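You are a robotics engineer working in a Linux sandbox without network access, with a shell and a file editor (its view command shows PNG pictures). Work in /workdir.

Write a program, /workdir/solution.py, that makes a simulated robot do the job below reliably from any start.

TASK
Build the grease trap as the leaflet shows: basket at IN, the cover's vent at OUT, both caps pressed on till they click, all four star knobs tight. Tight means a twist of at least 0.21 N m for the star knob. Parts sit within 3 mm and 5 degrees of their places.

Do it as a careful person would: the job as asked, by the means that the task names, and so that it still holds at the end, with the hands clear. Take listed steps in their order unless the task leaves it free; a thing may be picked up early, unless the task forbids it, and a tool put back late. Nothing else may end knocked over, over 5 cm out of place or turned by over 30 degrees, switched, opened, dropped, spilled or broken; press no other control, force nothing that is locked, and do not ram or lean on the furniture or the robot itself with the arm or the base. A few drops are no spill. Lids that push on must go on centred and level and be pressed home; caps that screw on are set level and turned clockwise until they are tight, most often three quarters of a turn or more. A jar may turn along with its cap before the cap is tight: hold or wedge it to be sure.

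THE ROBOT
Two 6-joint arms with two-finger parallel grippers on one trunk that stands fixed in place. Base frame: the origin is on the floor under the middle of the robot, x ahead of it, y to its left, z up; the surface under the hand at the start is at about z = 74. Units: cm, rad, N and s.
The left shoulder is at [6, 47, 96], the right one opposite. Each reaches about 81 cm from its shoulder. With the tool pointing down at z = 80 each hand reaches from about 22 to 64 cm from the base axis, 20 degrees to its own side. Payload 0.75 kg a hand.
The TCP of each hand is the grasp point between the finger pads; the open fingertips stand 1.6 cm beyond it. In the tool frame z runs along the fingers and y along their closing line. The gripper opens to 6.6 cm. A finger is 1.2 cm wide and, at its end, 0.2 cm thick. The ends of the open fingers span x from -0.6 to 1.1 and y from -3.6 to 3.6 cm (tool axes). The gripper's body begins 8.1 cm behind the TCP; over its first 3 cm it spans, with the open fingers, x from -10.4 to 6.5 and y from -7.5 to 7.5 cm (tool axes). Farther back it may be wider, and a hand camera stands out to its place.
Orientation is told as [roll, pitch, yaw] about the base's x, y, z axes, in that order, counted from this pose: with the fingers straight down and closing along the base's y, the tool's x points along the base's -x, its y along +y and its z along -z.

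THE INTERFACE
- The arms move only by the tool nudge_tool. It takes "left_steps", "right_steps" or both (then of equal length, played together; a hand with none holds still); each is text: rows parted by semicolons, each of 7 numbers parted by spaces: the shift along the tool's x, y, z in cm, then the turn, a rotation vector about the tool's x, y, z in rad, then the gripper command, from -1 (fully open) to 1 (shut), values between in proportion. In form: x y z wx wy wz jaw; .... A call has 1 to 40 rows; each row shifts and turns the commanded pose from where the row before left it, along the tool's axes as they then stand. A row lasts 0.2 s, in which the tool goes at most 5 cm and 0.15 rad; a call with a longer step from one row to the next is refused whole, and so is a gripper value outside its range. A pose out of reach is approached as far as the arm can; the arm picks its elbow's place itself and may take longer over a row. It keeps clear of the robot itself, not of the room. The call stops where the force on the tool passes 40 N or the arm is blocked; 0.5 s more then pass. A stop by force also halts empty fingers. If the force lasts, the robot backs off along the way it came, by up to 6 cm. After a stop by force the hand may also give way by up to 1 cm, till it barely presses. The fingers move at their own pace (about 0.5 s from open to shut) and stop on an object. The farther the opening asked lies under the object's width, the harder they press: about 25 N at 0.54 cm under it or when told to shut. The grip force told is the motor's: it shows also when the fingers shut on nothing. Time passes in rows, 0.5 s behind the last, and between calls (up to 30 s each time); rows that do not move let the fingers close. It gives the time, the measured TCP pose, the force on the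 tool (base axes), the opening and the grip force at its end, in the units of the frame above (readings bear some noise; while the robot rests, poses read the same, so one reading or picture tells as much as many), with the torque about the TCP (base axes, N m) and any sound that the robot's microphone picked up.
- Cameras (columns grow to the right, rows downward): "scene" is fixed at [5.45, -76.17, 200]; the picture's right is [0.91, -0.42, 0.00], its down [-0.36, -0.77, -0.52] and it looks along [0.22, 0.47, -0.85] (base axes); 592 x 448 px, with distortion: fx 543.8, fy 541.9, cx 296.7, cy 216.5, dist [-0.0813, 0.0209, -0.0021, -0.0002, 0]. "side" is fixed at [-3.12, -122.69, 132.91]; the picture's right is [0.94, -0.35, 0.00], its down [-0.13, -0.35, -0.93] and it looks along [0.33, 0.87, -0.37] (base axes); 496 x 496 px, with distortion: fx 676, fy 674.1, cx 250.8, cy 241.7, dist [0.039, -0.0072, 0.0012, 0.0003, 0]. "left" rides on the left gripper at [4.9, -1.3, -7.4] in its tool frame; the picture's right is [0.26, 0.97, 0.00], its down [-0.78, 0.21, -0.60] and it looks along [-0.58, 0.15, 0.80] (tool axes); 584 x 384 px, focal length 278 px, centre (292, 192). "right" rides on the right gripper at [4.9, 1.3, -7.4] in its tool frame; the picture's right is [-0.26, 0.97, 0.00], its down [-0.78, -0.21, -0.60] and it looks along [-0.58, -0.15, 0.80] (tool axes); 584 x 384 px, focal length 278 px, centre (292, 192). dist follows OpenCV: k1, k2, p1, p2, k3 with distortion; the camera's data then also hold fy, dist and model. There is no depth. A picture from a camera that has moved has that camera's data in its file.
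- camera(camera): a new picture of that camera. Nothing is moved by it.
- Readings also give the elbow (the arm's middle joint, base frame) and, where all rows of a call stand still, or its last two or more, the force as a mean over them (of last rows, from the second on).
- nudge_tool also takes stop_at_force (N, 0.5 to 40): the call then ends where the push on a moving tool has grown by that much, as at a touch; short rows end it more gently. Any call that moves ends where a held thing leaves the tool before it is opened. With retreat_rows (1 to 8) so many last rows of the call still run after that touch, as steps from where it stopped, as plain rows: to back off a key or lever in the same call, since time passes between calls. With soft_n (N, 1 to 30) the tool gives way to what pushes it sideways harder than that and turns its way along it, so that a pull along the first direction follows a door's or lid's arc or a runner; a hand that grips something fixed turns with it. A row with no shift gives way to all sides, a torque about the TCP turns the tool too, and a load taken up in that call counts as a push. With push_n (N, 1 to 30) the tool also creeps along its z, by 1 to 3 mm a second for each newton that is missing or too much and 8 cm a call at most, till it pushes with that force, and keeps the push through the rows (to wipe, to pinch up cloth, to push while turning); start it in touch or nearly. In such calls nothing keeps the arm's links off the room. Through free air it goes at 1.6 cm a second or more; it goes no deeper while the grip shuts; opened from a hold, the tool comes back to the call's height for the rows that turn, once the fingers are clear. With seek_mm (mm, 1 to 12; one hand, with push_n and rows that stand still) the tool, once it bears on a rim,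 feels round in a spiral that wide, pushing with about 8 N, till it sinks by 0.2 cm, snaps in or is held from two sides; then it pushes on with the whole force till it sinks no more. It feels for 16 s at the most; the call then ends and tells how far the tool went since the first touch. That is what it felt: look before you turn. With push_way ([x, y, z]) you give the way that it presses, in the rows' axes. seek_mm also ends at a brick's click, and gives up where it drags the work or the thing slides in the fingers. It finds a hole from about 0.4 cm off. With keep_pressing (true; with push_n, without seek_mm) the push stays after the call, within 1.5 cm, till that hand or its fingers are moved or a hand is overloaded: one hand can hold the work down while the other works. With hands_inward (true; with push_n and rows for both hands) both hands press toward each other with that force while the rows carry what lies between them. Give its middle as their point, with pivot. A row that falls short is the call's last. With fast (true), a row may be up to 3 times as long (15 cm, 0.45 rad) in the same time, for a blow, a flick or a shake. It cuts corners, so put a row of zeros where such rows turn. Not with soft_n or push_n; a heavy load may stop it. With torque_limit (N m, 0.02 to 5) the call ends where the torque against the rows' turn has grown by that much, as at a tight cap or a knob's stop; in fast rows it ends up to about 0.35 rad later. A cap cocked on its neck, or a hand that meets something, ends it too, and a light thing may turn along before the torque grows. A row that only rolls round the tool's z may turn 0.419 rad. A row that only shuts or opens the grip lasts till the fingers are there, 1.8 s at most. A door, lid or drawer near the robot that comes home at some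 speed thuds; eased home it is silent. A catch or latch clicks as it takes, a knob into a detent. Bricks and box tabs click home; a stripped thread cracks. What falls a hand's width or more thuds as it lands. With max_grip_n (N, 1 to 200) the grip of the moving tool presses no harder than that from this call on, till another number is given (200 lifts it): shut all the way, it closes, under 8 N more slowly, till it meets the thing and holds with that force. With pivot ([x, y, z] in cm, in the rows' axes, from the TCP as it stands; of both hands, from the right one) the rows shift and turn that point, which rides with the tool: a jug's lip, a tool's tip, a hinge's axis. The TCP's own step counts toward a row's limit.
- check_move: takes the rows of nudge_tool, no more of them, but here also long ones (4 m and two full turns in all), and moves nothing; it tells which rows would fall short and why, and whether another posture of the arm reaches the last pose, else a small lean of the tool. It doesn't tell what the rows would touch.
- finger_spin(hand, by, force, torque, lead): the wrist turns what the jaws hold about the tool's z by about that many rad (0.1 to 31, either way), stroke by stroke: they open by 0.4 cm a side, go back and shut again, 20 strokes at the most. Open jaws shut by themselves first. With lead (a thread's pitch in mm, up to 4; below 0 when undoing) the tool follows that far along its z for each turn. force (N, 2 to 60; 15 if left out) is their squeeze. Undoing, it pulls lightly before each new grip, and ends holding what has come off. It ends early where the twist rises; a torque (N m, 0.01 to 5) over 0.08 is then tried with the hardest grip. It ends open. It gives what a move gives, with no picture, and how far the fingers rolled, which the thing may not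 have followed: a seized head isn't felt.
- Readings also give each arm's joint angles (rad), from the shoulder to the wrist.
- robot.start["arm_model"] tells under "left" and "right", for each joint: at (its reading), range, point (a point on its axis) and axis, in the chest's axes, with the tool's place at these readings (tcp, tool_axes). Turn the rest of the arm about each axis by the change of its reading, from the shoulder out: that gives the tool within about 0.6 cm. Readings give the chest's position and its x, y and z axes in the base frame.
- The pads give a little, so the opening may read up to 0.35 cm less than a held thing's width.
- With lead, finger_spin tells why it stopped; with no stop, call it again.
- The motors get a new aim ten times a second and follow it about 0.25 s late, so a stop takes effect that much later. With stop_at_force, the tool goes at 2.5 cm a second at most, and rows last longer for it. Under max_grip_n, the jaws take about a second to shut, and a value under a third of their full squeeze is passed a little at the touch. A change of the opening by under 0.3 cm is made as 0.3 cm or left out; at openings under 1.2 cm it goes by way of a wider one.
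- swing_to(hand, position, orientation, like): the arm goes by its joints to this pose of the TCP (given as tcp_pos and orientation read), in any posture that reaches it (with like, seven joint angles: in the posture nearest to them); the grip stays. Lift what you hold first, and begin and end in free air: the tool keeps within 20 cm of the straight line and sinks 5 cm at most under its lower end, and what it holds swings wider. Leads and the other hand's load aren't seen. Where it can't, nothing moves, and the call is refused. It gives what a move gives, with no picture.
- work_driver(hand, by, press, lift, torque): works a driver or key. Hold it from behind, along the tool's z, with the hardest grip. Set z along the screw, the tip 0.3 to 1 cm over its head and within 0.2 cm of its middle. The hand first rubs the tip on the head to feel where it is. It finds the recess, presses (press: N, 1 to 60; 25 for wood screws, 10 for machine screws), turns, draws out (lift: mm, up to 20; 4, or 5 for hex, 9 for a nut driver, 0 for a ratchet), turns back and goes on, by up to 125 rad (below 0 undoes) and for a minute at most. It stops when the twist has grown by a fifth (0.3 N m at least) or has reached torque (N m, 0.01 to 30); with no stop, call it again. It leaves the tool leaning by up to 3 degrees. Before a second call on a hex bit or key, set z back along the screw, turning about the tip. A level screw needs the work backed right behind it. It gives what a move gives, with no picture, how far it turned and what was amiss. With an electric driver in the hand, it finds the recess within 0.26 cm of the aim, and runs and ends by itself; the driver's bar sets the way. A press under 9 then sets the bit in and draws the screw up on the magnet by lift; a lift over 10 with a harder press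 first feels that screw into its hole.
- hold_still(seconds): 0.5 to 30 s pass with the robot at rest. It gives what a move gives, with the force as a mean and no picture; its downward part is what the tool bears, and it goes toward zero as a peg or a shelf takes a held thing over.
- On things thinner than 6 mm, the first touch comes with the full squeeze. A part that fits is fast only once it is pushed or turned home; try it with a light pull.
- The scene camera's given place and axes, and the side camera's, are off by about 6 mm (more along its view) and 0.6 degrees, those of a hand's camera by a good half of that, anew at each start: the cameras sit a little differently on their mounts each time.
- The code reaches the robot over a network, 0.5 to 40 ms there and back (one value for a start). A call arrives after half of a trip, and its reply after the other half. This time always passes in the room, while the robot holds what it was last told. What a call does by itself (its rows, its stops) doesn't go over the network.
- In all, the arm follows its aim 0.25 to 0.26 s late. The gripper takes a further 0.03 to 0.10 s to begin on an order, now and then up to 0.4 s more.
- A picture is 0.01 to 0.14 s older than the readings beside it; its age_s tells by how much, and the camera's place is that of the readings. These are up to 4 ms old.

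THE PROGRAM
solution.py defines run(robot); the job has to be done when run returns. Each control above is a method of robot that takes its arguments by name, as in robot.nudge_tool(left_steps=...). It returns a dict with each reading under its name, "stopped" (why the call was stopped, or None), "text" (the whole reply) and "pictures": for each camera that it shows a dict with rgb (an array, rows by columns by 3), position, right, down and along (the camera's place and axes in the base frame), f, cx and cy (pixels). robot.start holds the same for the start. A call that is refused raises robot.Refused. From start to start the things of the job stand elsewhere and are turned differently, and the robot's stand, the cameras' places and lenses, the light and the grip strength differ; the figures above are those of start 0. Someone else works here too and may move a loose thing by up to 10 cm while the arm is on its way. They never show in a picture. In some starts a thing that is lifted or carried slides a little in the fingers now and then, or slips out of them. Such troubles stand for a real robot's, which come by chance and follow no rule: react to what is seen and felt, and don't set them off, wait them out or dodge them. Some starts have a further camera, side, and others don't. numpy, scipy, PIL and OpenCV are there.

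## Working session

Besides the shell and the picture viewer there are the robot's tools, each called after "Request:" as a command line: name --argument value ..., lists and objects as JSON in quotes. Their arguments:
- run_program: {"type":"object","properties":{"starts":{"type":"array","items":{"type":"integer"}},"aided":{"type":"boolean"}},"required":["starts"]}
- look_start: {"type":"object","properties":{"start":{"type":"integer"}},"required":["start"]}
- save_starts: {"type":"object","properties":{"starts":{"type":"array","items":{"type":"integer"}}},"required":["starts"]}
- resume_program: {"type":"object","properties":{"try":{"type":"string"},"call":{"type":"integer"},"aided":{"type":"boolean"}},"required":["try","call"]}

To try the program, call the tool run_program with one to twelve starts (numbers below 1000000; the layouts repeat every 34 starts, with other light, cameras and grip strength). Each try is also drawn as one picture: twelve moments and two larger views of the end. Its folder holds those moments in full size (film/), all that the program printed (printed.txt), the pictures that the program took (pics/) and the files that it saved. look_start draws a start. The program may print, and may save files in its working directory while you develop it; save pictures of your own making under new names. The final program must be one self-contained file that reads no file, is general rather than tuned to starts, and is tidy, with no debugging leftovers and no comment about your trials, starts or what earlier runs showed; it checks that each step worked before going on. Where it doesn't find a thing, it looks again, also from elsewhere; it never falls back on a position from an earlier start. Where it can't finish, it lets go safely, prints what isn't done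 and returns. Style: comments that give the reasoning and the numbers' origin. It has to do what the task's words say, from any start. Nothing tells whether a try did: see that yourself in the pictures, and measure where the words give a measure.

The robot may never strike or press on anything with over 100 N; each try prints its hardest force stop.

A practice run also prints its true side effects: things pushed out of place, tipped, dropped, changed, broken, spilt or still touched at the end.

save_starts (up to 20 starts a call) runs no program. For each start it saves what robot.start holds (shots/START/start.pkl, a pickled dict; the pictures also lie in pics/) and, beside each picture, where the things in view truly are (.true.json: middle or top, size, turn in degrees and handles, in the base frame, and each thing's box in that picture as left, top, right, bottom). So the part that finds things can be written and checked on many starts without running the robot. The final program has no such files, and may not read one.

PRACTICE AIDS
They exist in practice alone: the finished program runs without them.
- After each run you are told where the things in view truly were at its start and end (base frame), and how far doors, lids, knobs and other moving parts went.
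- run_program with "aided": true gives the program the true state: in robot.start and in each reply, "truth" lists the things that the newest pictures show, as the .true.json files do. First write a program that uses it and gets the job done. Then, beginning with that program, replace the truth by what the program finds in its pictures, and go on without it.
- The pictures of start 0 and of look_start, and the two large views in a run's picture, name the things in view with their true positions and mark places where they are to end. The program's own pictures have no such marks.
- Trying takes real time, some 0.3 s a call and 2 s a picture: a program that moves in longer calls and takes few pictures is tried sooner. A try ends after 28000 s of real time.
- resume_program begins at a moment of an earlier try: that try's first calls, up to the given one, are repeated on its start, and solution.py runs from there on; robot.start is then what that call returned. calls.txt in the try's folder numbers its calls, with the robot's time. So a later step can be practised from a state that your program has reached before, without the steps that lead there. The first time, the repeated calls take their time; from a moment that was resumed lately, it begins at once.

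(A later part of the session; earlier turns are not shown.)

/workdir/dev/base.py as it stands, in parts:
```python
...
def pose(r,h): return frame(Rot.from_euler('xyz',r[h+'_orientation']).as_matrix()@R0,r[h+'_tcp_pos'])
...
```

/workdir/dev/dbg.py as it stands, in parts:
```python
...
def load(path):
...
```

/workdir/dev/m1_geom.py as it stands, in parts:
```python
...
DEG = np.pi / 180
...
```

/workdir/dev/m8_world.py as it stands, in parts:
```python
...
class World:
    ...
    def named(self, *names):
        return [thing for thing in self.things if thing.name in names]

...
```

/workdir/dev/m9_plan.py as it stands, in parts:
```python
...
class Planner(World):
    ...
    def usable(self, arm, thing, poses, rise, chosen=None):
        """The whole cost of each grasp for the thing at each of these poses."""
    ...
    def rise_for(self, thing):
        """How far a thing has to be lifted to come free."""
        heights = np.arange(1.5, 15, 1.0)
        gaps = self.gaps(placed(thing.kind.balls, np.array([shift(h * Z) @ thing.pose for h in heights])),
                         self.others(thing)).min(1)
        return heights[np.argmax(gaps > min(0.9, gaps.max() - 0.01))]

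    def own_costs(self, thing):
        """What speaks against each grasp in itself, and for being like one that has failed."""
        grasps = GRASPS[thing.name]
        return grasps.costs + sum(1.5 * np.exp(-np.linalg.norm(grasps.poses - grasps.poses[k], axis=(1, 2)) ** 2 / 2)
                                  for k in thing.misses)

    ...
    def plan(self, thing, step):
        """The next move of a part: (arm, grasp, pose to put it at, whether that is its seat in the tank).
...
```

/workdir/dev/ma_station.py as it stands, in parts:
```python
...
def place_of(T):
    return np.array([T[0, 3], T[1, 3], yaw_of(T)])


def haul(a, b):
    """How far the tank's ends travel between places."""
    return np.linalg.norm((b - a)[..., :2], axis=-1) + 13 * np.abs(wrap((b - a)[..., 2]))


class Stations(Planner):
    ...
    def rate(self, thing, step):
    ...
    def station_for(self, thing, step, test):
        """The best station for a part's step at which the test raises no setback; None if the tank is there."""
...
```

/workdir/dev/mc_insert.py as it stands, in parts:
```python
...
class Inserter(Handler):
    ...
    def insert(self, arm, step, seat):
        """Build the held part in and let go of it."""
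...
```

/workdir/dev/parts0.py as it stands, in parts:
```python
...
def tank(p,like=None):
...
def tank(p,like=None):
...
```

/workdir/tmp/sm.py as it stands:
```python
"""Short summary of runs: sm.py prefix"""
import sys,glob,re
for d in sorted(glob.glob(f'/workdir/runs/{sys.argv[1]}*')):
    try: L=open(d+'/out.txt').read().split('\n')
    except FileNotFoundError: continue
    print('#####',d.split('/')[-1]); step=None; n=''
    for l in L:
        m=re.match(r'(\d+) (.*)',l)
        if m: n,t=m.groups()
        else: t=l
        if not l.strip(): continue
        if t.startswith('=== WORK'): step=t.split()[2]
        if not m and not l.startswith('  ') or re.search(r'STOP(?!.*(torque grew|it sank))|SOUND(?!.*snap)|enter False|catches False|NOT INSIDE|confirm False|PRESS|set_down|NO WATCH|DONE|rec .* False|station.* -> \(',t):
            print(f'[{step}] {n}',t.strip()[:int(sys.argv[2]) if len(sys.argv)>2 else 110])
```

Request:
run_program --starts '[170,171,173,174,175,178,180,181,182,185]' --aided true

```text
start 170: the program ran to its end; ended at 2106 s after 945 calls; force stops 0; side effects: none; picture: runs/045_start170/film.png
truly, at the start (base frame, cm): grease trap tank middle [42.5, -2.2, 81.2], turned -126.0 degrees; strainer basket middle [53.1, -48.1, 80.6], turned -124.0 degrees; weir plate middle [52.5, -23.4, 80.9], turned -90.0 degrees; scum plate middle [52.5, -30.6, 80.9], turned -90.0 degrees; weir plate middle [52.5, -27.0, 80.9], turned -90.0 degrees; scum plate middle [52.5, -34.2, 80.9], turned -90.0 degrees; inlet pipe middle [36.0, -25.9, 79.2], turned -90.0 degrees; outlet tee middle [33.2, -47.0, 77.1], turned -124.0 degrees; grease trap cover middle [50.5, 30.0, 76.8], turned -90.0 degrees; rodding cap middle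 [32.8, 23.4, 75.9], turned -33.0 degrees; star knob middle [36.5, 44.9, 74.9], turned 75.0 degrees; star knob middle [28.2, 43.0, 75.1], turned 156.0 degrees; star knob middle [37.5, 34.4, 75.6], turned 180.0 degrees; star knob middle [31.3, 34.4, 75.6], turned 180.0 degrees; vent cap middle [32.1, 17.9, 75.6], turned 170.0 degrees; trap parts board middle [45.0, -33.9, 79.1], turned -90.0 degrees
truly, at the end (base frame, cm): grease trap tank middle [38.8, -3.4, 81.2], turned 109.0 degrees; strainer basket middle [41.6, -11.6, 80.3], turned 109.0 degrees; weir plate middle [40.0, -7.3, 80.5], turned 109.0 degrees; scum plate middle [37.2, 0.9, 80.5], turned 109.0 degrees; weir plate middle [38.1, -1.8, 80.5], turned 109.0 degrees; scum plate middle [39.0, -4.5, 80.5], turned 109.0 degrees; inlet pipe middle [42.9, -15.6, 83.6], turned 109.0 degrees; outlet tee middle [35.0, 7.6, 81.2], turned 108.0 degrees; grease trap cover middle [38.8, -3.3, 89.0], turned 109.0 degrees; rodding cap middle [35.7, 5.6, 85.4], turned 169.0 degrees; star knob middle [44.0, 8.9, 88.3], turned -136.0 degrees; star knob middle [27.1, 3.2, 88.3], turned -169.0 degrees; star knob middle [50.4, -10.0, 88.3], turned -117.0 degrees; star knob middle [33.6, -15.8, 88.3], turned -106.0 degrees; vent cap middle [35.7, 5.8, 88.7], turned 81.0 degrees

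start 171: the program ran to its end; ended at 2272 s after 1053 calls; force stops 0; side effects: none; picture: runs/045_start171/film.png
truly, at the start (base frame, cm): grease trap tank middle [49.9, -3.4, 81.2], turned -1.0 degrees; strainer basket middle [70.7, -50.3, 79.9], turned -91.0 degrees; weir plate middle [62.5, -23.4, 80.9], turned -90.0 degrees; scum plate middle [62.5, -30.6, 80.9], turned -90.0 degrees; weir plate middle [62.5, -27.0, 80.9], turned -90.0 degrees; scum plate middle [62.5, -34.2, 80.9], turned -90.0 degrees; inlet pipe middle [46.0, -25.9, 79.2], turned -90.0 degrees; outlet tee middle [58.5, -50.6, 76.8], turned 45.0 degrees; grease trap cover middle [67.8, 32.8, 76.8], turned -19.0 degrees; rodding cap middle [41.6, 26.3, 75.9], turned 179.0 degrees; star knob middle [47.0, 41.7, 75.6], turned 179.0 degrees; star knob middle [41.0, 50.0, 74.8], turned -42.0 degrees; star knob middle [46.8, 35.1, 75.6], turned 179.0 degrees; star knob middle [40.6, 35.3, 75.6], turned 179.0 degrees; vent cap middle [43.9, 17.1, 75.6], turned -127.0 degrees; lid board middle [54.2, 30.6, 74.4], turned -91.0 degrees
truly, at the end (base frame, cm): grease trap tank middle [47.7, -0.5, 81.2], turned 117.0 degrees; strainer basket middle [51.4, -8.3, 80.3], turned 117.0 degrees; weir plate middle [47.0, 1.2, 80.5], turned 117.0 degrees; scum plate middle [45.7, 3.8, 80.5], turned 117.0 degrees; weir plate middle [49.5, -4.2, 80.5], turned 117.0 degrees; scum plate middle [48.2, -1.4, 80.5], turned 117.0 degrees; inlet pipe middle [53.4, -12.0, 83.6], turned 116.0 degrees; outlet tee middle [42.5, 9.9, 81.2], turned 116.0 degrees; grease trap cover middle [47.8, -0.6, 89.0], turned 117.0 degrees; rodding cap middle [43.4, 8.0, 85.4], turned -114.0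 degrees; star knob middle [44.2, -13.4, 88.3], turned -67.0 degrees; star knob middle [60.2, -5.5, 88.3], turned 36.0 degrees; star knob middle [35.3, 4.5, 88.3], turned 111.0 degrees; star knob middle [51.2, 12.4, 88.3], turned 175.0 degrees; vent cap middle [43.5, 8.0, 88.7], turned -158.0 degrees

start 173: the program ran to its end; ended at 2116 s after 941 calls; force stops 0; side effects: none; picture: runs/045_start173/film.png
truly, at the start (base frame, cm): grease trap tank middle [46.6, 5.6, 81.2], turned -2.0 degrees; strainer basket middle [54.1, -40.9, 80.7], turned 166.0 degrees; weir plate middle [51.0, -18.2, 80.9], turned -91.0 degrees; scum plate middle [50.9, -25.4, 80.9], turned -91.0 degrees; weir plate middle [50.9, -21.8, 80.9], turned -91.0 degrees; scum plate middle [50.8, -29.0, 80.9], turned -91.0 degrees; inlet pipe middle [34.5, -20.4, 79.2], turned -91.0 degrees; outlet tee middle [31.2, -46.7, 76.8], turned 169.0 degrees; grease trap cover middle [50.5, 35.0, 76.8], turned -90.0 degrees; rodding cap middle [32.5, 30.5, 75.9], turned -180.0 degrees; star knob middle [40.9, 54.9, 74.8], turned -102.0 degrees; star knob middle [29.6, 54.2, 74.8], turned 144.0 degrees; star knob middle [37.3, 44.2, 75.6], turned -73.0 degrees; star knob middle [33.8, 38.1, 75.6], turned 24.0 degrees; vent cap middle [28.1, 24.9, 75.3], turned -137.0 degrees; lid board middle [45.0, 35.0, 74.4], turned -90.0 degrees
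truly, at the end (base frame, cm): grease trap tank middle [38.2, 3.7, 81.2], turned 101.0 degrees; strainer basket middle [39.7, -4.7, 80.3], turned -79.0 degrees; weir plate middle [38.9, -0.3, 80.5], turned 101.0 degrees; scum plate middle [37.4, 8.4, 80.5], turned 101.0 degrees; weir plate middle [37.8, 5.4, 80.5], turned 101.0 degrees; scum plate middle [38.4, 2.6, 80.5], turned 101.0 degrees; inlet pipe middle [40.5, -8.9, 83.6], turned 101.0 degrees; outlet tee middle [36.0, 15.2, 81.2], turned 101.0 degrees; grease trap cover middle [38.2, 3.7, 89.0], turned 101.0 degrees; rodding cap middle [36.4, 13.1, 85.4], turned 127.0 degrees; star knob middle [27.6, 11.9, 88.3], turned 158.0 degrees; star knob middle [31.3, -7.8, 88.3], turned 155.0 degrees; star knob middle [45.1, 15.2, 88.3], turned -143.0 degrees; star knob middle [48.8, -4.5, 88.3], turned 99.0 degrees; vent cap middle [36.3, 13.1, 88.7], turned -130.0 degrees

start 174: the program ran to its end; ended at 2232 s after 1021 calls; force stops 0; side effects: none; picture: runs/045_start174/film.png
truly, at the start (base frame, cm): grease trap tank middle [53.2, -2.8, 81.2], turned -105.0 degrees; strainer basket middle [64.2, -44.1, 80.7], turned 94.0 degrees; weir plate middle [58.7, -23.9, 80.9], turned -90.0 degrees; scum plate middle [58.7, -31.1, 80.9], turned -90.0 degrees; weir plate middle [58.7, -27.5, 80.9], turned -90.0 degrees; scum plate middle [58.7, -34.7, 80.9], turned -90.0 degrees; inlet pipe middle [42.2, -26.4, 79.2], turned -90.0 degrees; outlet tee middle [33.4, -55.2, 76.8], turned -114.0 degrees; grease trap cover middle [66.4, 28.2, 76.8], turned 92.0 degrees; rodding cap middle [42.2, 24.9, 75.9], turned 2.0 degrees; star knob middle [46.3, 40.9, 75.6], turned -14.0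 degrees; star knob middle [35.9, 40.7, 75.6], turned -27.0 degrees; star knob middle [49.9, 31.5, 75.6], turned 159.0 degrees; star knob middle [35.7, 31.4, 75.6], turned -172.0 degrees; vent cap middle [48.9, 15.9, 75.3], turned -90.0 degrees
truly, at the end (base frame, cm): grease trap tank middle [45.5, -1.0, 81.2], turned 135.0 degrees; strainer basket middle [51.6, -7.1, 80.3], turned -45.0 degrees; weir plate middle [44.2, 0.3, 80.5], turned 135.0 degrees; scum plate middle [42.2, 2.4, 80.5], turned 135.0 degrees; weir plate middle [48.3, -3.9, 80.5], turned 135.0 degrees; scum plate middle [46.2, -1.7, 80.5], turned 135.0 degrees; inlet pipe middle [54.5, -10.2, 83.6], turned 135.0 degrees; outlet tee middle [37.2, 7.3, 81.2], turned 135.0 degrees; grease trap cover middle [45.5, -1.1, 89.0], turned 135.0 degrees; rodding cap middle [38.7, 5.8, 85.4], turned -177.0 degrees; star knob middle [58.8, -1.8, 88.3], turned 130.0 degrees; star knob middle [44.7, 12.3, 88.3], turned -85.0 degrees; star knob middle [32.1, -0.2, 88.3], turned 92.0 degrees; star knob middle [46.2, -14.4, 88.3], turned 11.0 degrees; vent cap middle [38.7, 5.8, 88.7], turned -116.0 degrees

start 175: the program ran to its end; ended at 2131 s after 981 calls; force stops 0; side effects: none; picture: runs/045_start175/film.png
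truly, at the start (base frame, cm): grease trap tank middle [43.5, -3.8, 81.2], turned -95.0 degrees; strainer basket middle [56.3, -49.6, 80.4], turned -69.0 degrees; weir plate middle [53.5, -23.3, 80.9], turned -90.0 degrees; scum plate middle [53.6, -30.5, 80.9], turned -90.0 degrees; weir plate middle [53.6, -26.9, 80.9], turned -90.0 degrees; scum plate middle [53.6, -34.1, 80.9], turned -90.0 degrees; inlet pipe middle [37.1, -25.9, 79.2], turned -90.0 degrees; outlet tee middle [32.7, -57.1, 76.3], turned -2.0 degrees; grease trap cover middle [57.2, 30.6, 76.8], turned 44.0 degrees; rodding cap middle [34.9, 21.9, 75.9], turned 143.0 degrees; star knob middle [37.5, 40.5, 75.6], turned 179.0 degrees; star knob middle [30.1, 44.6, 74.9], turned -119.0 degrees; star knob middle [37.4, 33.9, 75.6], turned 179.0 degrees; star knob middle [32.0, 36.1, 75.6], turned 93.0 degrees; vent cap middle [36.5, 14.7, 75.3], turned -121.0 degrees; lid board middle [44.9, 29.5, 74.4], turned -91.0 degrees
truly, at the end (base frame, cm): grease trap tank middle [45.3, -2.9, 81.2], turned 121.0 degrees; strainer basket middle [49.8, -10.3, 80.3], turned 121.0 degrees; weir plate middle [47.5, -6.3, 80.5], turned 121.0 degrees; scum plate middle [42.8, 1.0, 80.5], turned 121.0 degrees; weir plate middle [44.3, -1.5, 80.5], turned 121.0 degrees; scum plate middle [45.9, -3.9, 80.5], turned 121.0 degrees; inlet pipe middle [52.1, -13.9, 83.6], turned 121.0 degrees; outlet tee middle [39.3, 7.0, 81.2], turned 121.0 degrees; grease trap cover middle [45.3, -2.9, 89.0], turned 122.0 degrees; rodding cap middle [40.4, 5.2, 85.4], turned 12.0 degrees; star knob middle [42.9, -16.1, 88.3], turned -36.0 degrees; star knob middle [32.5, 1.0, 88.3], turned -36.0 degrees; star knob middle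 [47.7, 10.3, 88.3], turned 84.0 degrees; star knob middle [58.1, -6.8, 88.3], turned -4.0 degrees; vent cap middle [40.2, 5.3, 88.7], turned 4.0 degrees

start 178: the program ran to its end; ended at 1004 s after 415 calls; force stops 0; side effects: none; picture: runs/045_start178/film.png
truly, at the start (base frame, cm): grease trap tank middle [55.3, -7.4, 81.2], turned -72.0 degrees; strainer basket middle [69.3, -55.6, 80.3], turned -105.0 degrees; weir plate middle [62.3, -28.8, 80.9], turned -88.0 degrees; scum plate middle [62.6, -36.0, 80.9], turned -88.0 degrees; weir plate middle [62.4, -32.4, 80.9], turned -88.0 degrees; scum plate middle [62.7, -39.6, 80.9], turned -88.0 degrees; inlet pipe middle [45.9, -31.9, 79.2], turned -88.0 degrees; outlet tee middle [39.0, -39.0, 77.1], turned 118.0 degrees; grease trap cover middle [68.2, 25.3, 76.8], turned -24.0 degrees; rodding cap middle [43.7, 20.4, 75.9], turned 180.0 degrees; star knob middle [49.1, 38.6, 75.6], turned -174.0 degrees; star knob middle [43.0, 42.8, 74.8], turned 147.0 degrees; star knob middle [48.8, 27.7, 75.6], turned 163.0 degrees; star knob middle [40.6, 29.6, 75.6], turned -164.0 degrees; vent cap middle [43.1, 12.6, 75.6], turned 1.0 degrees; lid board middle [56.2, 24.8, 74.4], turned -90.0 degrees
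truly, at the end (base frame, cm): grease trap tank middle [43.3, -4.7, 81.2], turned -91.0 degrees; strainer basket middle [43.5, 3.9, 80.3], turned -91.0 degrees; weir plate middle [43.5, -0.7, 80.5], turned -91.0 degrees; scum plate middle [43.2, -9.4, 80.5], turned -91.0 degrees; weir plate middle [43.5, -6.5, 80.5], turned -91.0 degrees; scum plate middle [43.3, -3.7, 80.5], turned -91.0 degrees; inlet pipe middle [43.5, 8.1, 83.6], turned 90.0 degrees; outlet tee middle [43.2, -16.4, 81.2], turned -91.0 degrees; grease trap cover middle [68.2, 25.3, 76.8], turned -24.0 degrees; rodding cap middle [43.7, 20.4, 75.9], turned 180.0 degrees; star knob middle [49.1, 38.6, 75.6], turned -174.0 degrees; star knob middle [43.0, 42.8, 74.8], turned 147.0 degrees; star knob middle [48.8, 27.7, 75.6], turned 163.0 degrees; star knob middle [40.6, 29.6, 75.6], turned -164.0 degrees; vent cap middle [43.1, 12.6, 75.6], turned 1.0 degrees; lid board middle [56.2, 24.8, 74.4], turned -90.0 degrees

start 180: the program ran to its end; ended at 2324 s after 1042 calls; force stops 0; side effects: gt vent cap is still touched; picture: runs/045_start180/film.png
truly, at the start (base frame, cm): grease trap tank middle [48.5, 7.3, 81.2], turned 86.0 degrees; strainer basket middle [60.6, -37.9, 80.6], turned 37.0 degrees; weir plate middle [52.5, -13.4, 80.9], turned -90.0 degrees; scum plate middle [52.5, -20.6, 80.9], turned -90.0 degrees; weir plate middle [52.5, -17.0, 80.9], turned -90.0 degrees; scum plate middle [52.5, -24.2, 80.9], turned -90.0 degrees; inlet pipe middle [36.0, -15.9, 79.2], turned -90.0 degrees; outlet tee middle [33.0, -37.9, 77.1], turned -50.0 degrees; grease trap cover middle [50.5, 40.0, 76.8], turned -90.0 degrees; rodding cap middle [32.5, 35.5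, 75.9], turned -180.0 degrees; star knob middle [36.2, 51.6, 75.6], turned 88.0 degrees; star knob middle [38.8, 59.0, 74.8], turned -1.0 degrees; star knob middle [37.5, 44.4, 75.6], turned -180.0 degrees; star knob middle [30.5, 48.8, 75.6], turned -1.0 degrees; vent cap middle [36.6, 27.9, 75.6], turned -92.0 degrees; lid board middle [45.0, 40.0, 74.4], turned -90.0 degrees
truly, at the end (base frame, cm): grease trap tank middle [33.6, 16.1, 81.2], turned -3.0 degrees; strainer basket middle [25.0, 16.6, 80.3], turned 177.0 degrees; weir plate middle [35.4, 16.2, 80.5], turned -3.0 degrees; scum plate middle [38.4, 15.8, 80.5], turned -3.0 degrees; weir plate middle [29.6, 16.4, 80.5], turned -3.0 degrees; scum plate middle [32.6, 16.2, 80.5], turned -3.0 degrees; inlet pipe middle [20.8, 16.8, 83.6], turned -2.0 degrees; outlet tee middle [45.2, 15.5, 81.2], turned -3.0 degrees; grease trap cover middle [33.7, 16.2, 89.0], turned -3.0 degrees; rodding cap middle [43.2, 15.6, 85.4], turned -167.0 degrees; star knob middle [44.0, 24.6, 88.3], turned 141.0 degrees; star knob middle [23.2, 7.7, 88.3], turned -67.0 degrees; star knob middle [43.2, 6.8, 88.3], turned 86.0 degrees; star knob middle [24.1, 25.5, 88.3], turned -70.0 degrees; vent cap middle [38.2, 26.4, 77.2], turned -102.0 degrees; lid board middle [45.0, 40.0, 74.4], turned -90.0 degrees

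start 181: the program ran to its end; ended at 2186 s after 1021 calls; force stops 0; side effects: none; picture: runs/045_start181/film.png
truly, at the start (base frame, cm): grease trap tank middle [59.1, -7.9, 81.2], turned 1.0 degrees; strainer basket middle [60.8, -45.1, 80.7], turned 79.0 degrees; weir plate middle [62.4, -28.4, 80.9], turned -94.0 degrees; scum plate middle [61.9, -35.6, 80.9], turned -94.0 degrees; weir plate middle [62.2, -32.0, 80.9], turned -94.0 degrees; scum plate middle [61.6, -39.2, 80.9], turned -94.0 degrees; inlet pipe middle [45.8, -29.6, 79.2], turned -94.0 degrees; outlet tee middle [42.0, -64.0, 76.3], turned 132.0 degrees; grease trap cover middle [69.6, 23.9, 76.8], turned -108.0 degrees; rodding cap middle [40.7, 21.1, 75.9], turned -21.0 degrees; star knob middle [55.1, 44.5, 74.8], turned 61.0 degrees; star knob middle [41.6, 44.1, 74.8], turned -75.0 degrees; star knob middle [48.9, 29.3, 75.6], turned 154.0 degrees; star knob middle [42.6, 33.8, 75.6], turned -70.0 degrees; vent cap middle [46.6, 12.3, 75.6], turned 28.0 degrees; lid board middle [55.1, 25.0, 74.4], turned -90.0 degrees
truly, at the end (base frame, cm): grease trap tank middle [45.7, -5.3, 81.2], turned 100.0 degrees; strainer basket middle [47.2, -13.7, 80.3], turned -80.0 degrees; weir plate middle [45.4, -3.5, 80.5], turned 100.0 degrees; scum plate middle [44.9, -0.6, 80.5], turned 100.0 degrees; weir plate middle [46.3, -9.2, 80.5], turned 100.0 degrees; scum plate middle [45.9, -6.3, 80.5], turned 100.0 degrees; inlet pipe middle [47.8, -17.9, 83.6], turned 100.0 degrees; outlet tee middle [43.7, 6.2, 81.2], turned 100.0 degrees; grease trap cover middle [45.6, -5.4, 89.0], turned 100.0 degrees; rodding cap middle [44.1, 4.2, 85.4], turned -150.0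 degrees; star knob middle [38.6, -16.6, 88.3], turned 125.0 degrees; star knob middle [56.1, -13.6, 88.3], turned 33.0 degrees; star knob middle [35.2, 3.1, 88.3], turned 97.0 degrees; star knob middle [52.8, 6.1, 88.3], turned -176.0 degrees; vent cap middle [44.0, 4.1, 88.7], turned 39.0 degrees

start 182: the program ran to its end; ended at 1610 s after 761 calls; force stops 0; side effects: none; picture: runs/045_start182/film.png
truly, at the start (base frame, cm): grease trap tank middle [55.1, -7.7, 81.2], turned -92.0 degrees; strainer basket middle [62.5, -56.8, 80.3], turned -60.0 degrees; weir plate middle [62.5, -28.4, 80.9], turned -90.0 degrees; scum plate middle [62.5, -35.6, 80.9], turned -90.0 degrees; weir plate middle [62.5, -32.0, 80.9], turned -90.0 degrees; scum plate middle [62.5, -39.2, 80.9], turned -90.0 degrees; inlet pipe middle [46.0, -30.9, 79.2], turned -90.0 degrees; outlet tee middle [48.1, -49.7, 80.3], turned 126.0 degrees; grease trap cover middle [60.5, 25.0, 76.8], turned -90.0 degrees; rodding cap middle [43.0, 19.7, 75.9], turned 68.0 degrees; star knob middle [44.9, 37.1, 75.6], turned 174.0 degrees; star knob middle [46.4, 43.7, 74.8], turned 105.0 degrees; star knob middle [45.6, 31.9, 75.6], turned 174.0 degrees; star knob middle [41.3, 29.4, 75.6], turned 180.0 degrees; vent cap middle [39.7, 10.2, 75.2], turned 8.0 degrees; lid board middle [55.0, 25.0, 74.4], turned -90.0 degrees
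truly, at the end (base frame, cm): grease trap tank middle [43.4, -7.3, 81.2], turned 89.0 degrees; strainer basket middle [43.2, -15.8, 80.3], turned 90.0 degrees; weir plate middle [43.2, -11.3, 80.5], turned 89.0 degrees; scum plate middle [43.5, -2.5, 80.5], turned 89.0 degrees; weir plate middle [43.4, -5.5, 80.5], turned 89.0 degrees; scum plate middle [43.3, -8.4, 80.5], turned 89.0 degrees; inlet pipe middle [43.2, -20.1, 83.6], turned -91.0 degrees; outlet tee middle [43.6, 3.1, 81.2], turned 92.0 degrees; grease trap cover middle [60.5, 25.0, 76.8], turned -90.0 degrees; rodding cap middle [43.6, 1.0, 85.4], turned 21.0 degrees; star knob middle [44.9, 37.1, 75.6], turned 174.0 degrees; star knob middle [46.4, 43.7, 74.8], turned 105.0 degrees; star knob middle [45.6, 31.9, 75.6], turned 174.0 degrees; star knob middle [41.3, 29.4, 75.6], turned 180.0 degrees; vent cap middle [39.7, 10.2, 75.2], turned 8.0 degrees

start 185: the program ran to its end; ended at 3185 s after 1422 calls; force stops 0; side effects: none; picture: runs/045_start185/film.png
truly, at the start (base frame, cm): grease trap tank middle [49.1, -3.8, 81.2], turned 165.0 degrees; strainer basket middle [67.5, -42.2, 80.6], turned -102.0 degrees; weir plate middle [57.5, -23.4, 80.9], turned -90.0 degrees; scum plate middle [57.5, -30.6, 80.9], turned -90.0 degrees; weir plate middle [57.5, -27.0, 80.9], turned -90.0 degrees; scum plate middle [57.5, -34.2, 80.9], turned -90.0 degrees; inlet pipe middle [41.0, -25.9, 79.2], turned -90.0 degrees; outlet tee middle [50.0, -53.6, 76.3], turned -151.0 degrees; grease trap cover middle [55.3, 28.9, 76.8], turned -92.0 degrees; rodding cap middle [34.0, 26.6, 75.9], turned 36.0 degrees; star knob middle [44.8, 49.2, 74.8], turned 86.0 degrees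; star knob middle [37.4, 49.1, 74.8], turned -154.0 degrees; star knob middle [41.7, 30.9, 75.6], turned 126.0 degrees; star knob middle [39.2, 39.8, 75.6], turned -90.0 degrees; vent cap middle [40.4, 14.9, 75.4], turned -129.0 degrees; lid board middle [49.9, 29.1, 74.4], turned -92.0 degrees
truly, at the end (base frame, cm): grease trap tank middle [42.6, -1.5, 81.2], turned 122.0 degrees; strainer basket middle [47.1, -8.8, 80.3], turned 122.0 degrees; weir plate middle [44.7, -5.0, 80.5], turned 122.0 degrees; scum plate middle [40.2, 2.5, 80.5], turned 122.0 degrees; weir plate middle [41.7, 0.0, 80.5], turned 122.0 degrees; scum plate middle [43.2, -2.5, 80.5], turned 122.0 degrees; inlet pipe middle [49.4, -12.4, 83.6], turned 122.0 degrees; outlet tee middle [36.5, 8.5, 81.2], turned 122.0 degrees; grease trap cover middle [42.5, -1.5, 89.0], turned 122.0 degrees; rodding cap middle [37.6, 6.7, 85.4], turned 100.0 degrees; star knob middle [45.0, 11.7, 88.3], turned 118.0 degrees; star knob middle [40.3, -14.7, 88.3], turned -70.0 degrees; star knob middle [29.8, 2.4, 88.3], turned 102.0 degrees; star knob middle [55.4, -5.4, 88.3], turned 55.0 degrees; vent cap middle [40.4, 14.9, 75.4], turned -129.0 degrees; trap parts board middle [50.0, -33.9, 79.1], turned -90.0 degrees
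```

```bash
cd /workdir; python tmp/sm.py 045 120 | awk '/#####/{p=($2~/178|180|182|185/)} p' | cut -c1-150 | head -170
```

```text
##### 045_start178
[0] 53 station (55.5,-7.5,-72) -> (48.0,-8.0,-70)
[6] 277 station (48.3,-8.1,-71) -> (43.5,-5.0,-90)
[7] 335 rodding cap: no grasp reaches the rodding cap and its place
[7] 345 rodding cap: no grasp reaches the rodding cap and its place
[7] 355 rodding cap: no grasp reaches the rodding cap and its place
[7] 365 rodding cap: no grasp reaches the rodding cap and its place
[7] 375 rodding cap: no grasp reaches the rodding cap and its place
[7] 385 rodding cap: no grasp reaches the rodding cap and its place
[7] 395 rodding cap: no grasp reaches the rodding cap and its place
[7] 405 rodding cap: no grasp reaches the rodding cap and its place
[7] 415 rodding cap: no grasp reaches the rodding cap and its place
[7] 415 m1_geom.Setback: 9 tries were in vain
##### 045_start180
[0] 55 station (48.7,7.5,86) -> (36.0,-0.5,0)
[7] 334 station (35.8,-0.5,1) -> (34.5,16.0,0)
[12] 760 star knob: the star knob is no longer where it was
[12] 770 rec star knob False (36.03 51.78 74.90 y28.6 t0.0) E[-1.07  6.48  0.1 ] Y77 T0
[13] 890 vent cap: no free way for the left arm
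[13] 903 vent cap: no free way for the left arm
[13] 909 set_down (36.63 27.97 74.79 y-0.0 t0.1)
[13] 931 vent cap: no free way for the left arm
[13] 942 vent cap: no free way for the left arm
[13] 948 set_down (36.84 27.32 74.80 y0.0 t0.2)
[13] 970 vent cap: no free way for the left arm
[13] 974 vent cap: the right arm has not got where it was sent
[13] 980 set_down (37.30 27.09 74.78 y0.0 t0.3)
[13] 1006 vent cap: no free way for the left arm
[13] 1010 vent cap: the right arm has not got where it was sent
[13] 1016 set_down (37.87 26.86 74.77 y0.0 t0.2)
[13] 1039 vent cap: no free way for the left arm
[13] 1042 m1_geom.Setback: 9 tries were in vain
##### 045_start182
[0] 53 station (55.4,-10.7,-91) -> (48.0,-9.5,-60)
[3] 199 NOT INSIDE
[3] 210 NOT INSIDE
[3] 219 enter False height 12.01 (-0.37 0.10 12.01 y0.4 t0.9) [ 1.1  2.6 11.8]
[3] 228 enter False height 12.28 (-0.32 -0.08 12.28 y0.4 t1.0) [-4.7 -3.2 12.4]
[3] 228 weir plate: the weir plate does not go in
[3] 237 weir plate: as it is held, the weir plate does not reach its place
[3] 240 set_down (61.58 -32.53 73.59 y-89.5 t2.0)
[3] 280 enter False height 12.13 (-0.02 0.60 12.13 y-0.4 t1.9) [-1.2 -0.3  8.6]
[4] 323 NOT INSIDE
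[4] 332 enter False height 11.91 (-0.06 0.63 11.91 y0.1 t1.7) [2.1 1.7 8. ]
[5] 355 inlet pipe: the inlet pipe is no longer where it was
[5] 365 station (49.0,-9.1,-62) -> (48.0,-8.0,-70)
[5] 370 inlet pipe: the tank is no longer where it was
[5] 380 station (48.9,-9.1,-62) -> (48.0,-8.0,-70)
[6] 436 station (48.5,-7.0,-71) -> (45.0,-5.0,-80)
[6] 442 outlet tee: the tank is no longer where it was
[6] 453 station (48.7,-6.9,-71) -> (45.0,-5.0,-80)
[6] 458 outlet tee: the tank is no longer where it was
[6] 472 station (49.3,-8.1,-70) -> (45.0,-5.0,-80)
[6] 486 outlet tee: the fingers missed the tank: they stand 0.0 cm apart
[6] 498 station (50.3,-11.3,-65) -> (45.0,-5.0,-80)
[6] 530 outlet tee: the fingers missed the tank: they stand 0.0 cm apart
[6] 542 station (45.7,-7.8,-84) -> (45.0,-5.0,-80)
[6] 594 confirm False 0.31 n392 (12.86 0.07 5.66 y0.1 t1.1) E[-0.01 -0.79 -0.07] Y-79 T2 | tank (45.40 -4.62 74.34 y-79.2 t0.2) 
[6] 600 confirm False 0.73 n564 (12.02 0.22 6.17 y-0.1 t0.9) E[ 0.29 -1.14 -0.09] Y-79 T2 | tank (45.41 -5.71 73.92 y-79.1 t1.1)
[6] 608 confirm False 0.71 n567 (12.07 0.23 6.17 y0.1 t0.4) E[ 0.25 -1.56 -0.23] Y-79 T2 | tank (45.34 -6.08 73.81 y-79.1 t1.1) 
[7] 645 station (45.3,-4.8,-79) -> (43.5,-8.0,90)
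[7] 715 confirm False 0.06 n103 (9.58 0.08 10.10 y-120.0 t0.1) E[ 0.17 -0.15 -0.03] Y21 T0 | tank (44.02 -8.91 74.32 y87.4 t1.2)
[7] 721 confirm False 0.04 n98 (9.61 -0.05 10.17 y-120.0 t0.0) E[-0.27  1.08 -0.  ] Y21 T0 | tank (43.78 -7.40 74.11 y89.2 t0.3)
[7] 725 rec rodding cap False (43.32 2.09 84.25 y-30.4 t0.6) E[-0.27  1.08 -0.  ] Y21 T0
[7] 725 rodding cap: the right hand has no place to look from
[7] 733 rodding cap: the right hand has no place to look from
[7] 737 rodding cap: the right hand has no place to look from
[7] 741 rodding cap: the right hand has no place to look from
[7] 745 rodding cap: the right hand has no place to look from
[7] 749 rodding cap: the right hand has no place to look from
[7] 753 rodding cap: the right hand has no place to look from
[7] 757 rodding cap: the right hand has no place to look from
[7] 761 rodding cap: the right hand has no place to look from
[7] 761 m1_geom.Setback: 9 tries were in vain
##### 045_start185
[0] 59 station (48.7,-3.8,164) -> (45.0,-2.0,-30)
[1] 159 enter False height 12.01 (0.38 0.38 12.01 y-0.4 t1.4) [-1.3 -2.4  9.4]
[3] 235 NOT INSIDE
[6] 338 set_down (51.91 -38.93 77.44 y139.1 t90.0)
[7] 384 station (45.4,-1.4,-31) -> (42.0,4.0,0)
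[9] 470 station (42.3,3.3,-2) -> (45.0,-2.0,-50)
[10] 652 station (45.0,-1.8,-48) -> (43.5,-2.0,120)
[11] 780 star knob: the star knob is no longer where it was
[11] 790 rec star knob False (44.77 49.21 73.90 y26.0 t0.0) E[-5.63  1.41 -0.1 ] Y90 T0
[13] 1035 rec vent cap False (39.87 14.63 74.00 y-1.2 t15.6) E[-0.36 -0.13 -0.63] Y-129 T32
[13] 1041 rec vent cap False (40.15 15.05 74.52 y0.1 t4.8) E[-0.27  0.21 -0.08] Y-129 T32
[13] 1053 rec vent cap False (40.06 15.10 74.61 y102.8 t17.5) E[-0.11  0.25 -0.03] Y-129 T32
[13] 1053 vent cap: the vent cap is nowhere to be seen
[13] 1079 rec vent cap False (39.87 14.63 74.00 y131.0 t15.6) E[-0.36 -0.13 -0.63] Y-129 T32
[13] 1085 rec vent cap False (40.19 15.01 74.60 y0.2 t5.7) E[-0.23  0.19 -0.01] Y-129 T32
[13] 1097 rec vent cap False (39.93 14.37 75.71 y149.6 t88.2) E[-0.07  0.16  0.33] Y-129 T32
[13] 1097 vent cap: the vent cap is nowhere to be seen
[13] 1123 rec vent cap False (39.87 14.63 74.00 y131.0 t15.6) E[-0.36 -0.13 -0.63] Y-129 T32
[13] 1129 rec vent cap False (40.19 15.03 74.62 y-164.7 t6.1) E[-0.23  0.21  0.02] Y-129 T32
[13] 1141 rec vent cap False (39.81 14.42 75.68 y142.9 t90.3) E[-0.11  0.16  0.28] Y-129 T32
[13] 1141 vent cap: the vent cap is nowhere to be seen
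[13] 1167 rec vent cap False (39.87 14.63 74.00 y131.0 t15.6) E[-0.36 -0.13 -0.63] Y-129 T32
[13] 1173 rec vent cap False (40.19 15.00 74.62 y-161.0 t6.5) E[-0.24  0.19  0.02] Y-129 T32
[13] 1185 rec vent cap False (39.88 14.40 75.70 y149.5 t88.8) E[-0.11  0.19  0.32] Y-129 T32
[13] 1185 vent cap: the vent cap is nowhere to be seen
[13] 1211 rec vent cap False (39.87 14.63 74.00 y131.0 t15.6) E[-0.36 -0.13 -0.63] Y-129 T32
[13] 1217 rec vent cap False (40.18 15.05 74.57 y0.2 t5.3) E[-0.24  0.23 -0.03] Y-129 T32
[13] 1229 rec vent cap False (39.92 14.36 75.67 y150.7 t88.0) E[-0.09  0.16  0.3 ] Y-129 T32
[13] 1229 vent cap: the vent cap is nowhere to be seen
[13] 1255 rec vent cap False (39.87 14.63 74.00 y131.0 t15.6) E[-0.36 -0.13 -0.63] Y-129 T32
[13] 1261 rec vent cap False (40.23 15.01 74.67 y-166.3 t6.6) E[-0.19  0.19  0.06] Y-129 T32
[13] 1273 rec vent cap False (39.92 14.36 75.68 y150.0 t88.1) E[-0.08  0.15  0.3 ] Y-129 T32
[13] 1273 vent cap: the vent cap is nowhere to be seen
[13] 1299 rec vent cap False (39.87 14.63 74.00 y131.0 t15.6) E[-0.36 -0.13 -0.63] Y-129 T32
[13] 1305 rec vent cap False (40.18 15.06 74.58 y0.1 t4.9) E[-0.24  0.23 -0.02] Y-129 T32
[13] 1317 rec vent cap False (39.87 14.51 75.69 y140.9 t88.6) E[-0.02  0.23  0.3 ] Y-129 T32
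[13] 1317 vent cap: the vent cap is nowhere to be seen
[13] 1343 rec vent cap False (39.87 14.63 74.00 y131.0 t15.6) E[-0.36 -0.13 -0.63] Y-129 T32
[13] 1349 rec vent cap False (40.18 14.98 74.64 y-169.8 t7.0) E[-0.24  0.18  0.04] Y-129 T32
[13] 1361 rec vent cap False (39.92 14.36 75.72 y149.9 t88.7) E[-0.07  0.16  0.33] Y-129 T32
[13] 1361 vent cap: the vent cap is nowhere to be seen
[13] 1387 rec vent cap False (39.87 14.63 74.00 y131.0 t15.6) E[-0.36 -0.13 -0.63] Y-129 T32
[13] 1393 rec vent cap False (40.17 15.00 74.62 y-159.5 t6.3) E[-0.26  0.19  0.02] Y-129 T32
[13] 1405 rec vent cap False (39.92 14.35 75.69 y150.2 t88.0) E[-0.08  0.14  0.31] Y-129 T32
[13] 1405 vent cap: the vent cap is nowhere to be seen
[13] 1422 m1_geom.Setback: 9 tries were in vain
```

```bash
cd /workdir && export OMP_NUM_THREADS=1 && grep -n "CK" runs/045_start178/out.txt | tail -12 | head -5; grep -n -A6 "WORK 7" runs/045_start178/out.txt | head -12; cat tmp/t73.py | head -30; head -20 runs/045_start178/out.txt | cut -c1-150
```

```text
126:250 CK insert5 495s cpu64
140:273 CK step6 528s cpu66
152:306 CK insert6 594s cpu70
166:330 CK step7 636s cpu72
172:340 CK step7 684s cpu90
165:330 === WORK 7 rodding cap
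166-330 CK step7 636s cpu72
167-335  rec rodding cap True (43.92 20.11 74.92 y0.1 t0.0) E[ 0.22 -0.29  0.17] Y180 T0
168-rodding cap: no grasp reaches the rodding cap and its place
169-335  RECOVER False
170-340  rec tank True (43.50 -4.84 74.38 y-91.0 t0.2) E[ 0.17 -0.14  0.28] Y-91 T0
171:340 === WORK 7 rodding cap
172-340 CK step7 684s cpu90
173-345  rec rodding cap True (43.93 20.07 75.03 y15.0 t0.0) E[ 0.23 -0.33  0.28] Y180 T0
174-rodding cap: no grasp reaches the rodding cap and its place
175-345  RECOVER True
176-350  rec tank True (43.49 -4.86 74.40 y-91.0 t0.3) E[ 0.16 -0.15  0.3 ] Y-91 T0
import sys; sys.path.insert(0,'/workdir/dev')
from rp import *
from dbg import load
def trial(w,b,st,T):
    w.set_pose(b,T); b.misses=[]; print(b.name)
    for lap in range(4):
        t=time.time()
        try: a,g,pose,final=w.plan(b,st)
        except Setback as e: print('  ',e); break
        G=GRASPS[b.name].poses[g]; print('  ',fmt(b.pose),a.name,'%.0f'%(tilt_of(b.pose@G)/DEG),'->',fmt(pose),'%.0f'%(tilt_of(pose@G)/DEG),final,round(time.time()-t,1))
        if final: break
        w.set_pose(b,pose)
w=load('/workdir/runs/041_start164/ck_397.pkl'); b=w.named('rodding cap')[0]
trial(w,b,STEPS[7],shift(40,48,76.3)@turn(np.pi*X))
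d='/workdir/runs/041_start167'; L=open(d+'/out.txt').read()
w=load(d+'/ck_%s.pkl'%re.search(r'(\d+) CK step13',L)[1]); b=w.named('vent cap')[0]
trial(w,b,STEPS[13],shift(45,30,76.4)@turn(np.pi*X)); trial(w,b,STEPS[13],shift(45,30,76.22)@turn(2*Z)@turn(np.pi/2*X))
w=load(d+'/ck_%s.pkl'%re.search(r'(\d+) CK step11',L)[1]); b=w.named('star knob')[0]; w.set_tank(flat(49.5,-2,STAND,160*DEG))
trial(w,b,STEPS[11],shift(52,30,76.4)@turn(np.pi*X)); trial(w,b,STEPS[11],shift(52,30,76.18)@turn(2*Z)@turn(np.pi/2*X))
print([w.room(a,[PARKED]) for a in w.arms], {k:len(g.poses) for k,g in GRASPS.items()}, [round(tilt_of(r)/DEG) for r in KINDS['star knob'].rests])
for r in ('039_start120','039_start123','039_start125','039_start126','041_start167'):
    d='/workdir/runs/'+r; L=open(d+'/out.txt').read(); w=load(d+'/ck_%s.pkl'%re.search(r'(\d+) CK step6',L)[1]); b=w.named('outlet tee')[0]
    print(re.search(r'set_down.*',L)[0]); trial(w,b,STEPS[6],b.pose)
41  found full rack (55.15 -39.73 74.23 y-88.1 t0.4) E[-0.04 -0.13 -0.  ] Y-88 T0
41  found basket (69.25 -55.16 74.84 y74.2 t6.2) E[-0.09 -0.19  0.4 ] Y-105 T6
41  found outlet tee (38.95 -39.17 75.90 y117.4 t60.6) E[-0.13 -0.04  0.18] Y118 T60
49  found cover (68.52 24.98 75.29 y-24.5 t0.4) E[ 0.31 -0.33  0.51] Y-24 T0
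49  found board (56.54 24.47 74.31 y89.5 t0.6) E[ 0.34 -0.33  0.  ] Y-90 T0
49  found rodding cap (43.98 20.11 75.02 y15.0 t1.7) E[ 0.28 -0.33  0.27] Y180 T0
49  found vent cap (43.39 12.31 75.14 y0.0 t0.2) E[ 0.3  -0.29  0.34] Y1 T0
49  found star knob (43.34 42.51 74.43 y26.8 t0.3) E[ 0.34 -0.29  0.43] Y147 T0
49  found star knob (49.08 27.36 75.13 y42.3 t1.9) E[ 0.3  -0.35  0.33] Y163 T0
49  found star knob (40.87 29.35 75.06 y16.2 t1.6) E[ 0.28 -0.27  0.26] Y-164 T0
49  found star knob (49.36 38.32 75.21 y5.4 t3.6) E[ 0.28 -0.33  0.41] Y-174 T0
49 offsets [-0.65 -0.31 -0.37  2.63 -0.18 -1.93] [-0.85 -0.58  0.54  1.1  -0.25 -0.56]
49 === WORK 0 basket
49 CK step0 149s cpu42
53  rec basket True (69.16 -55.26 74.87 y74.2 t5.9) E[-0.14 -0.27  0.44] Y-105 T6
53  station (55.5,-7.5,-72) -> (48.0,-8.0,-70)
58  rec tank True (55.45 -7.55 74.46 y-72.2 t0.2) E[ 0.13 -0.14  0.36] Y-72 T0
59  take right tank 38
67   took 0.28 lean 8 E[ 0.18 -0.25  0.26] Y-72 T0
69   release (-1.53 -7.30 -0.04 y1.9 t0.2) [7.3 3.2 0.9] 0.3
```

View /workdir/runs/045_start178/film.png

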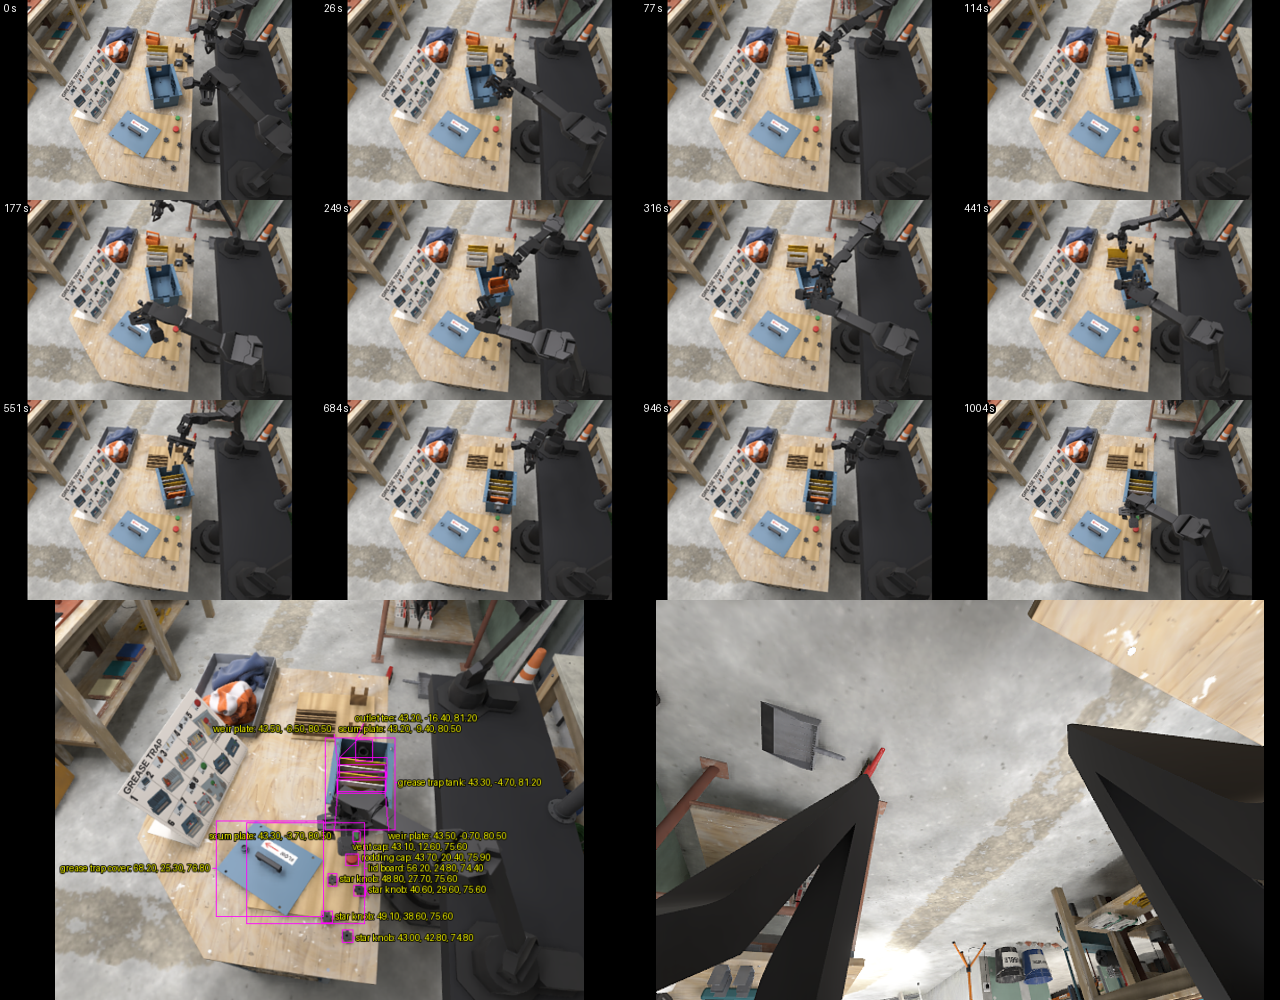

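```bash
cd /workdir && export OMP_NUM_THREADS=1 && cat > tmp/t82.py <<'E'
import sys; sys.path.insert(0,'/workdir/dev')
from me_main import *
import dbg
from dbg import *
w=load('runs/045_start178/ck_340.pkl'); b=w.named('rodding cap')[0]; st=STEPS[7]
print(len(w.stations), w.stations.min(0), w.stations.max(0))
c=w.rate(b,st); print(np.sort(c)[[0,10,50,100,300]], w.stations[np.argsort(c)[:5]]*[1,1,1/DEG])
def test():
    print('station',place_of(w.tank.pose)*[1,1,1/DEG],c[np.argmin(haul(place_of(w.tank.pose),w.stations))])
    own, goals = w.own_costs(b), w.tank.pose @ st.seats
    for arm in w.arms:
        t=w.usable(arm,b,b.pose[None],w.rise_for(b))[0]+own; p=1.5*w.usable(arm,b,goals,st.clear)
        print('  ',arm.name,t.min().round(2),p.min().round(2),(t+p).min().round(2))
    return w.plan(b,st)
try: print(w.station_for(b,st,test))
except Setback as e: print(e)
print(w.table)
E
python tmp/t82.py
```

```text
1258 [ 43.5  -14.    -3.14] [58.5   1.    2.97]
[0.09 0.31 0.54 0.98 5.04] [[  43.5   -5.    90. ]
 [  49.5   -0.5  170. ]
 [  46.5   -5.   100. ]
 [  49.5    1.  -180. ]
 [  51.     1.  -180. ]]
station [ 43.5   -4.84 -91.04] 5.0517092955993
   left 0.0 inf inf
   right inf 0.05 inf
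station [ 48.   -6.5 -70. ] 5.106841740606643
   left 0.0 inf inf
   right inf 0.11 inf
station [  48.   -5. -100.] 5.043254172936524
   left 0.0 inf inf
   right inf 0.04 inf
station [ 43.5 -11.  -90. ] 5.057658917095854
   left 0.0 inf inf
   right inf 0.06 inf
station [ 52.5  -5.  -90. ] 5.173146048271082
   left 0.0 inf inf
   right inf 0.17 inf
station [ 48. -11. -80.] 5.072162071991616
   left 0.0 inf inf
   right inf 0.07 inf
station [ 49.5  -6.5 -10. ] 6.362166306064095
   left 0.0 inf inf
   right inf 0.49 inf
station [49.5 -5.  10. ] 6.48653446788336
   left 0.0 inf inf
   right inf 1.1 inf
no grasp reaches the rodding cap and its place
[[  0.04   1.   -44.36]
 [ -1.     0.03  36.2 ]
 [ -0.18   0.98 -34.11]
 [ -1.    -0.03  34.63]
 [  1.    -0.01 -75.51]
 [  1.    -0.01 -75.49]
 [  0.19  -0.98 -67.95]
 [  0.    -1.   -56.12]]
```

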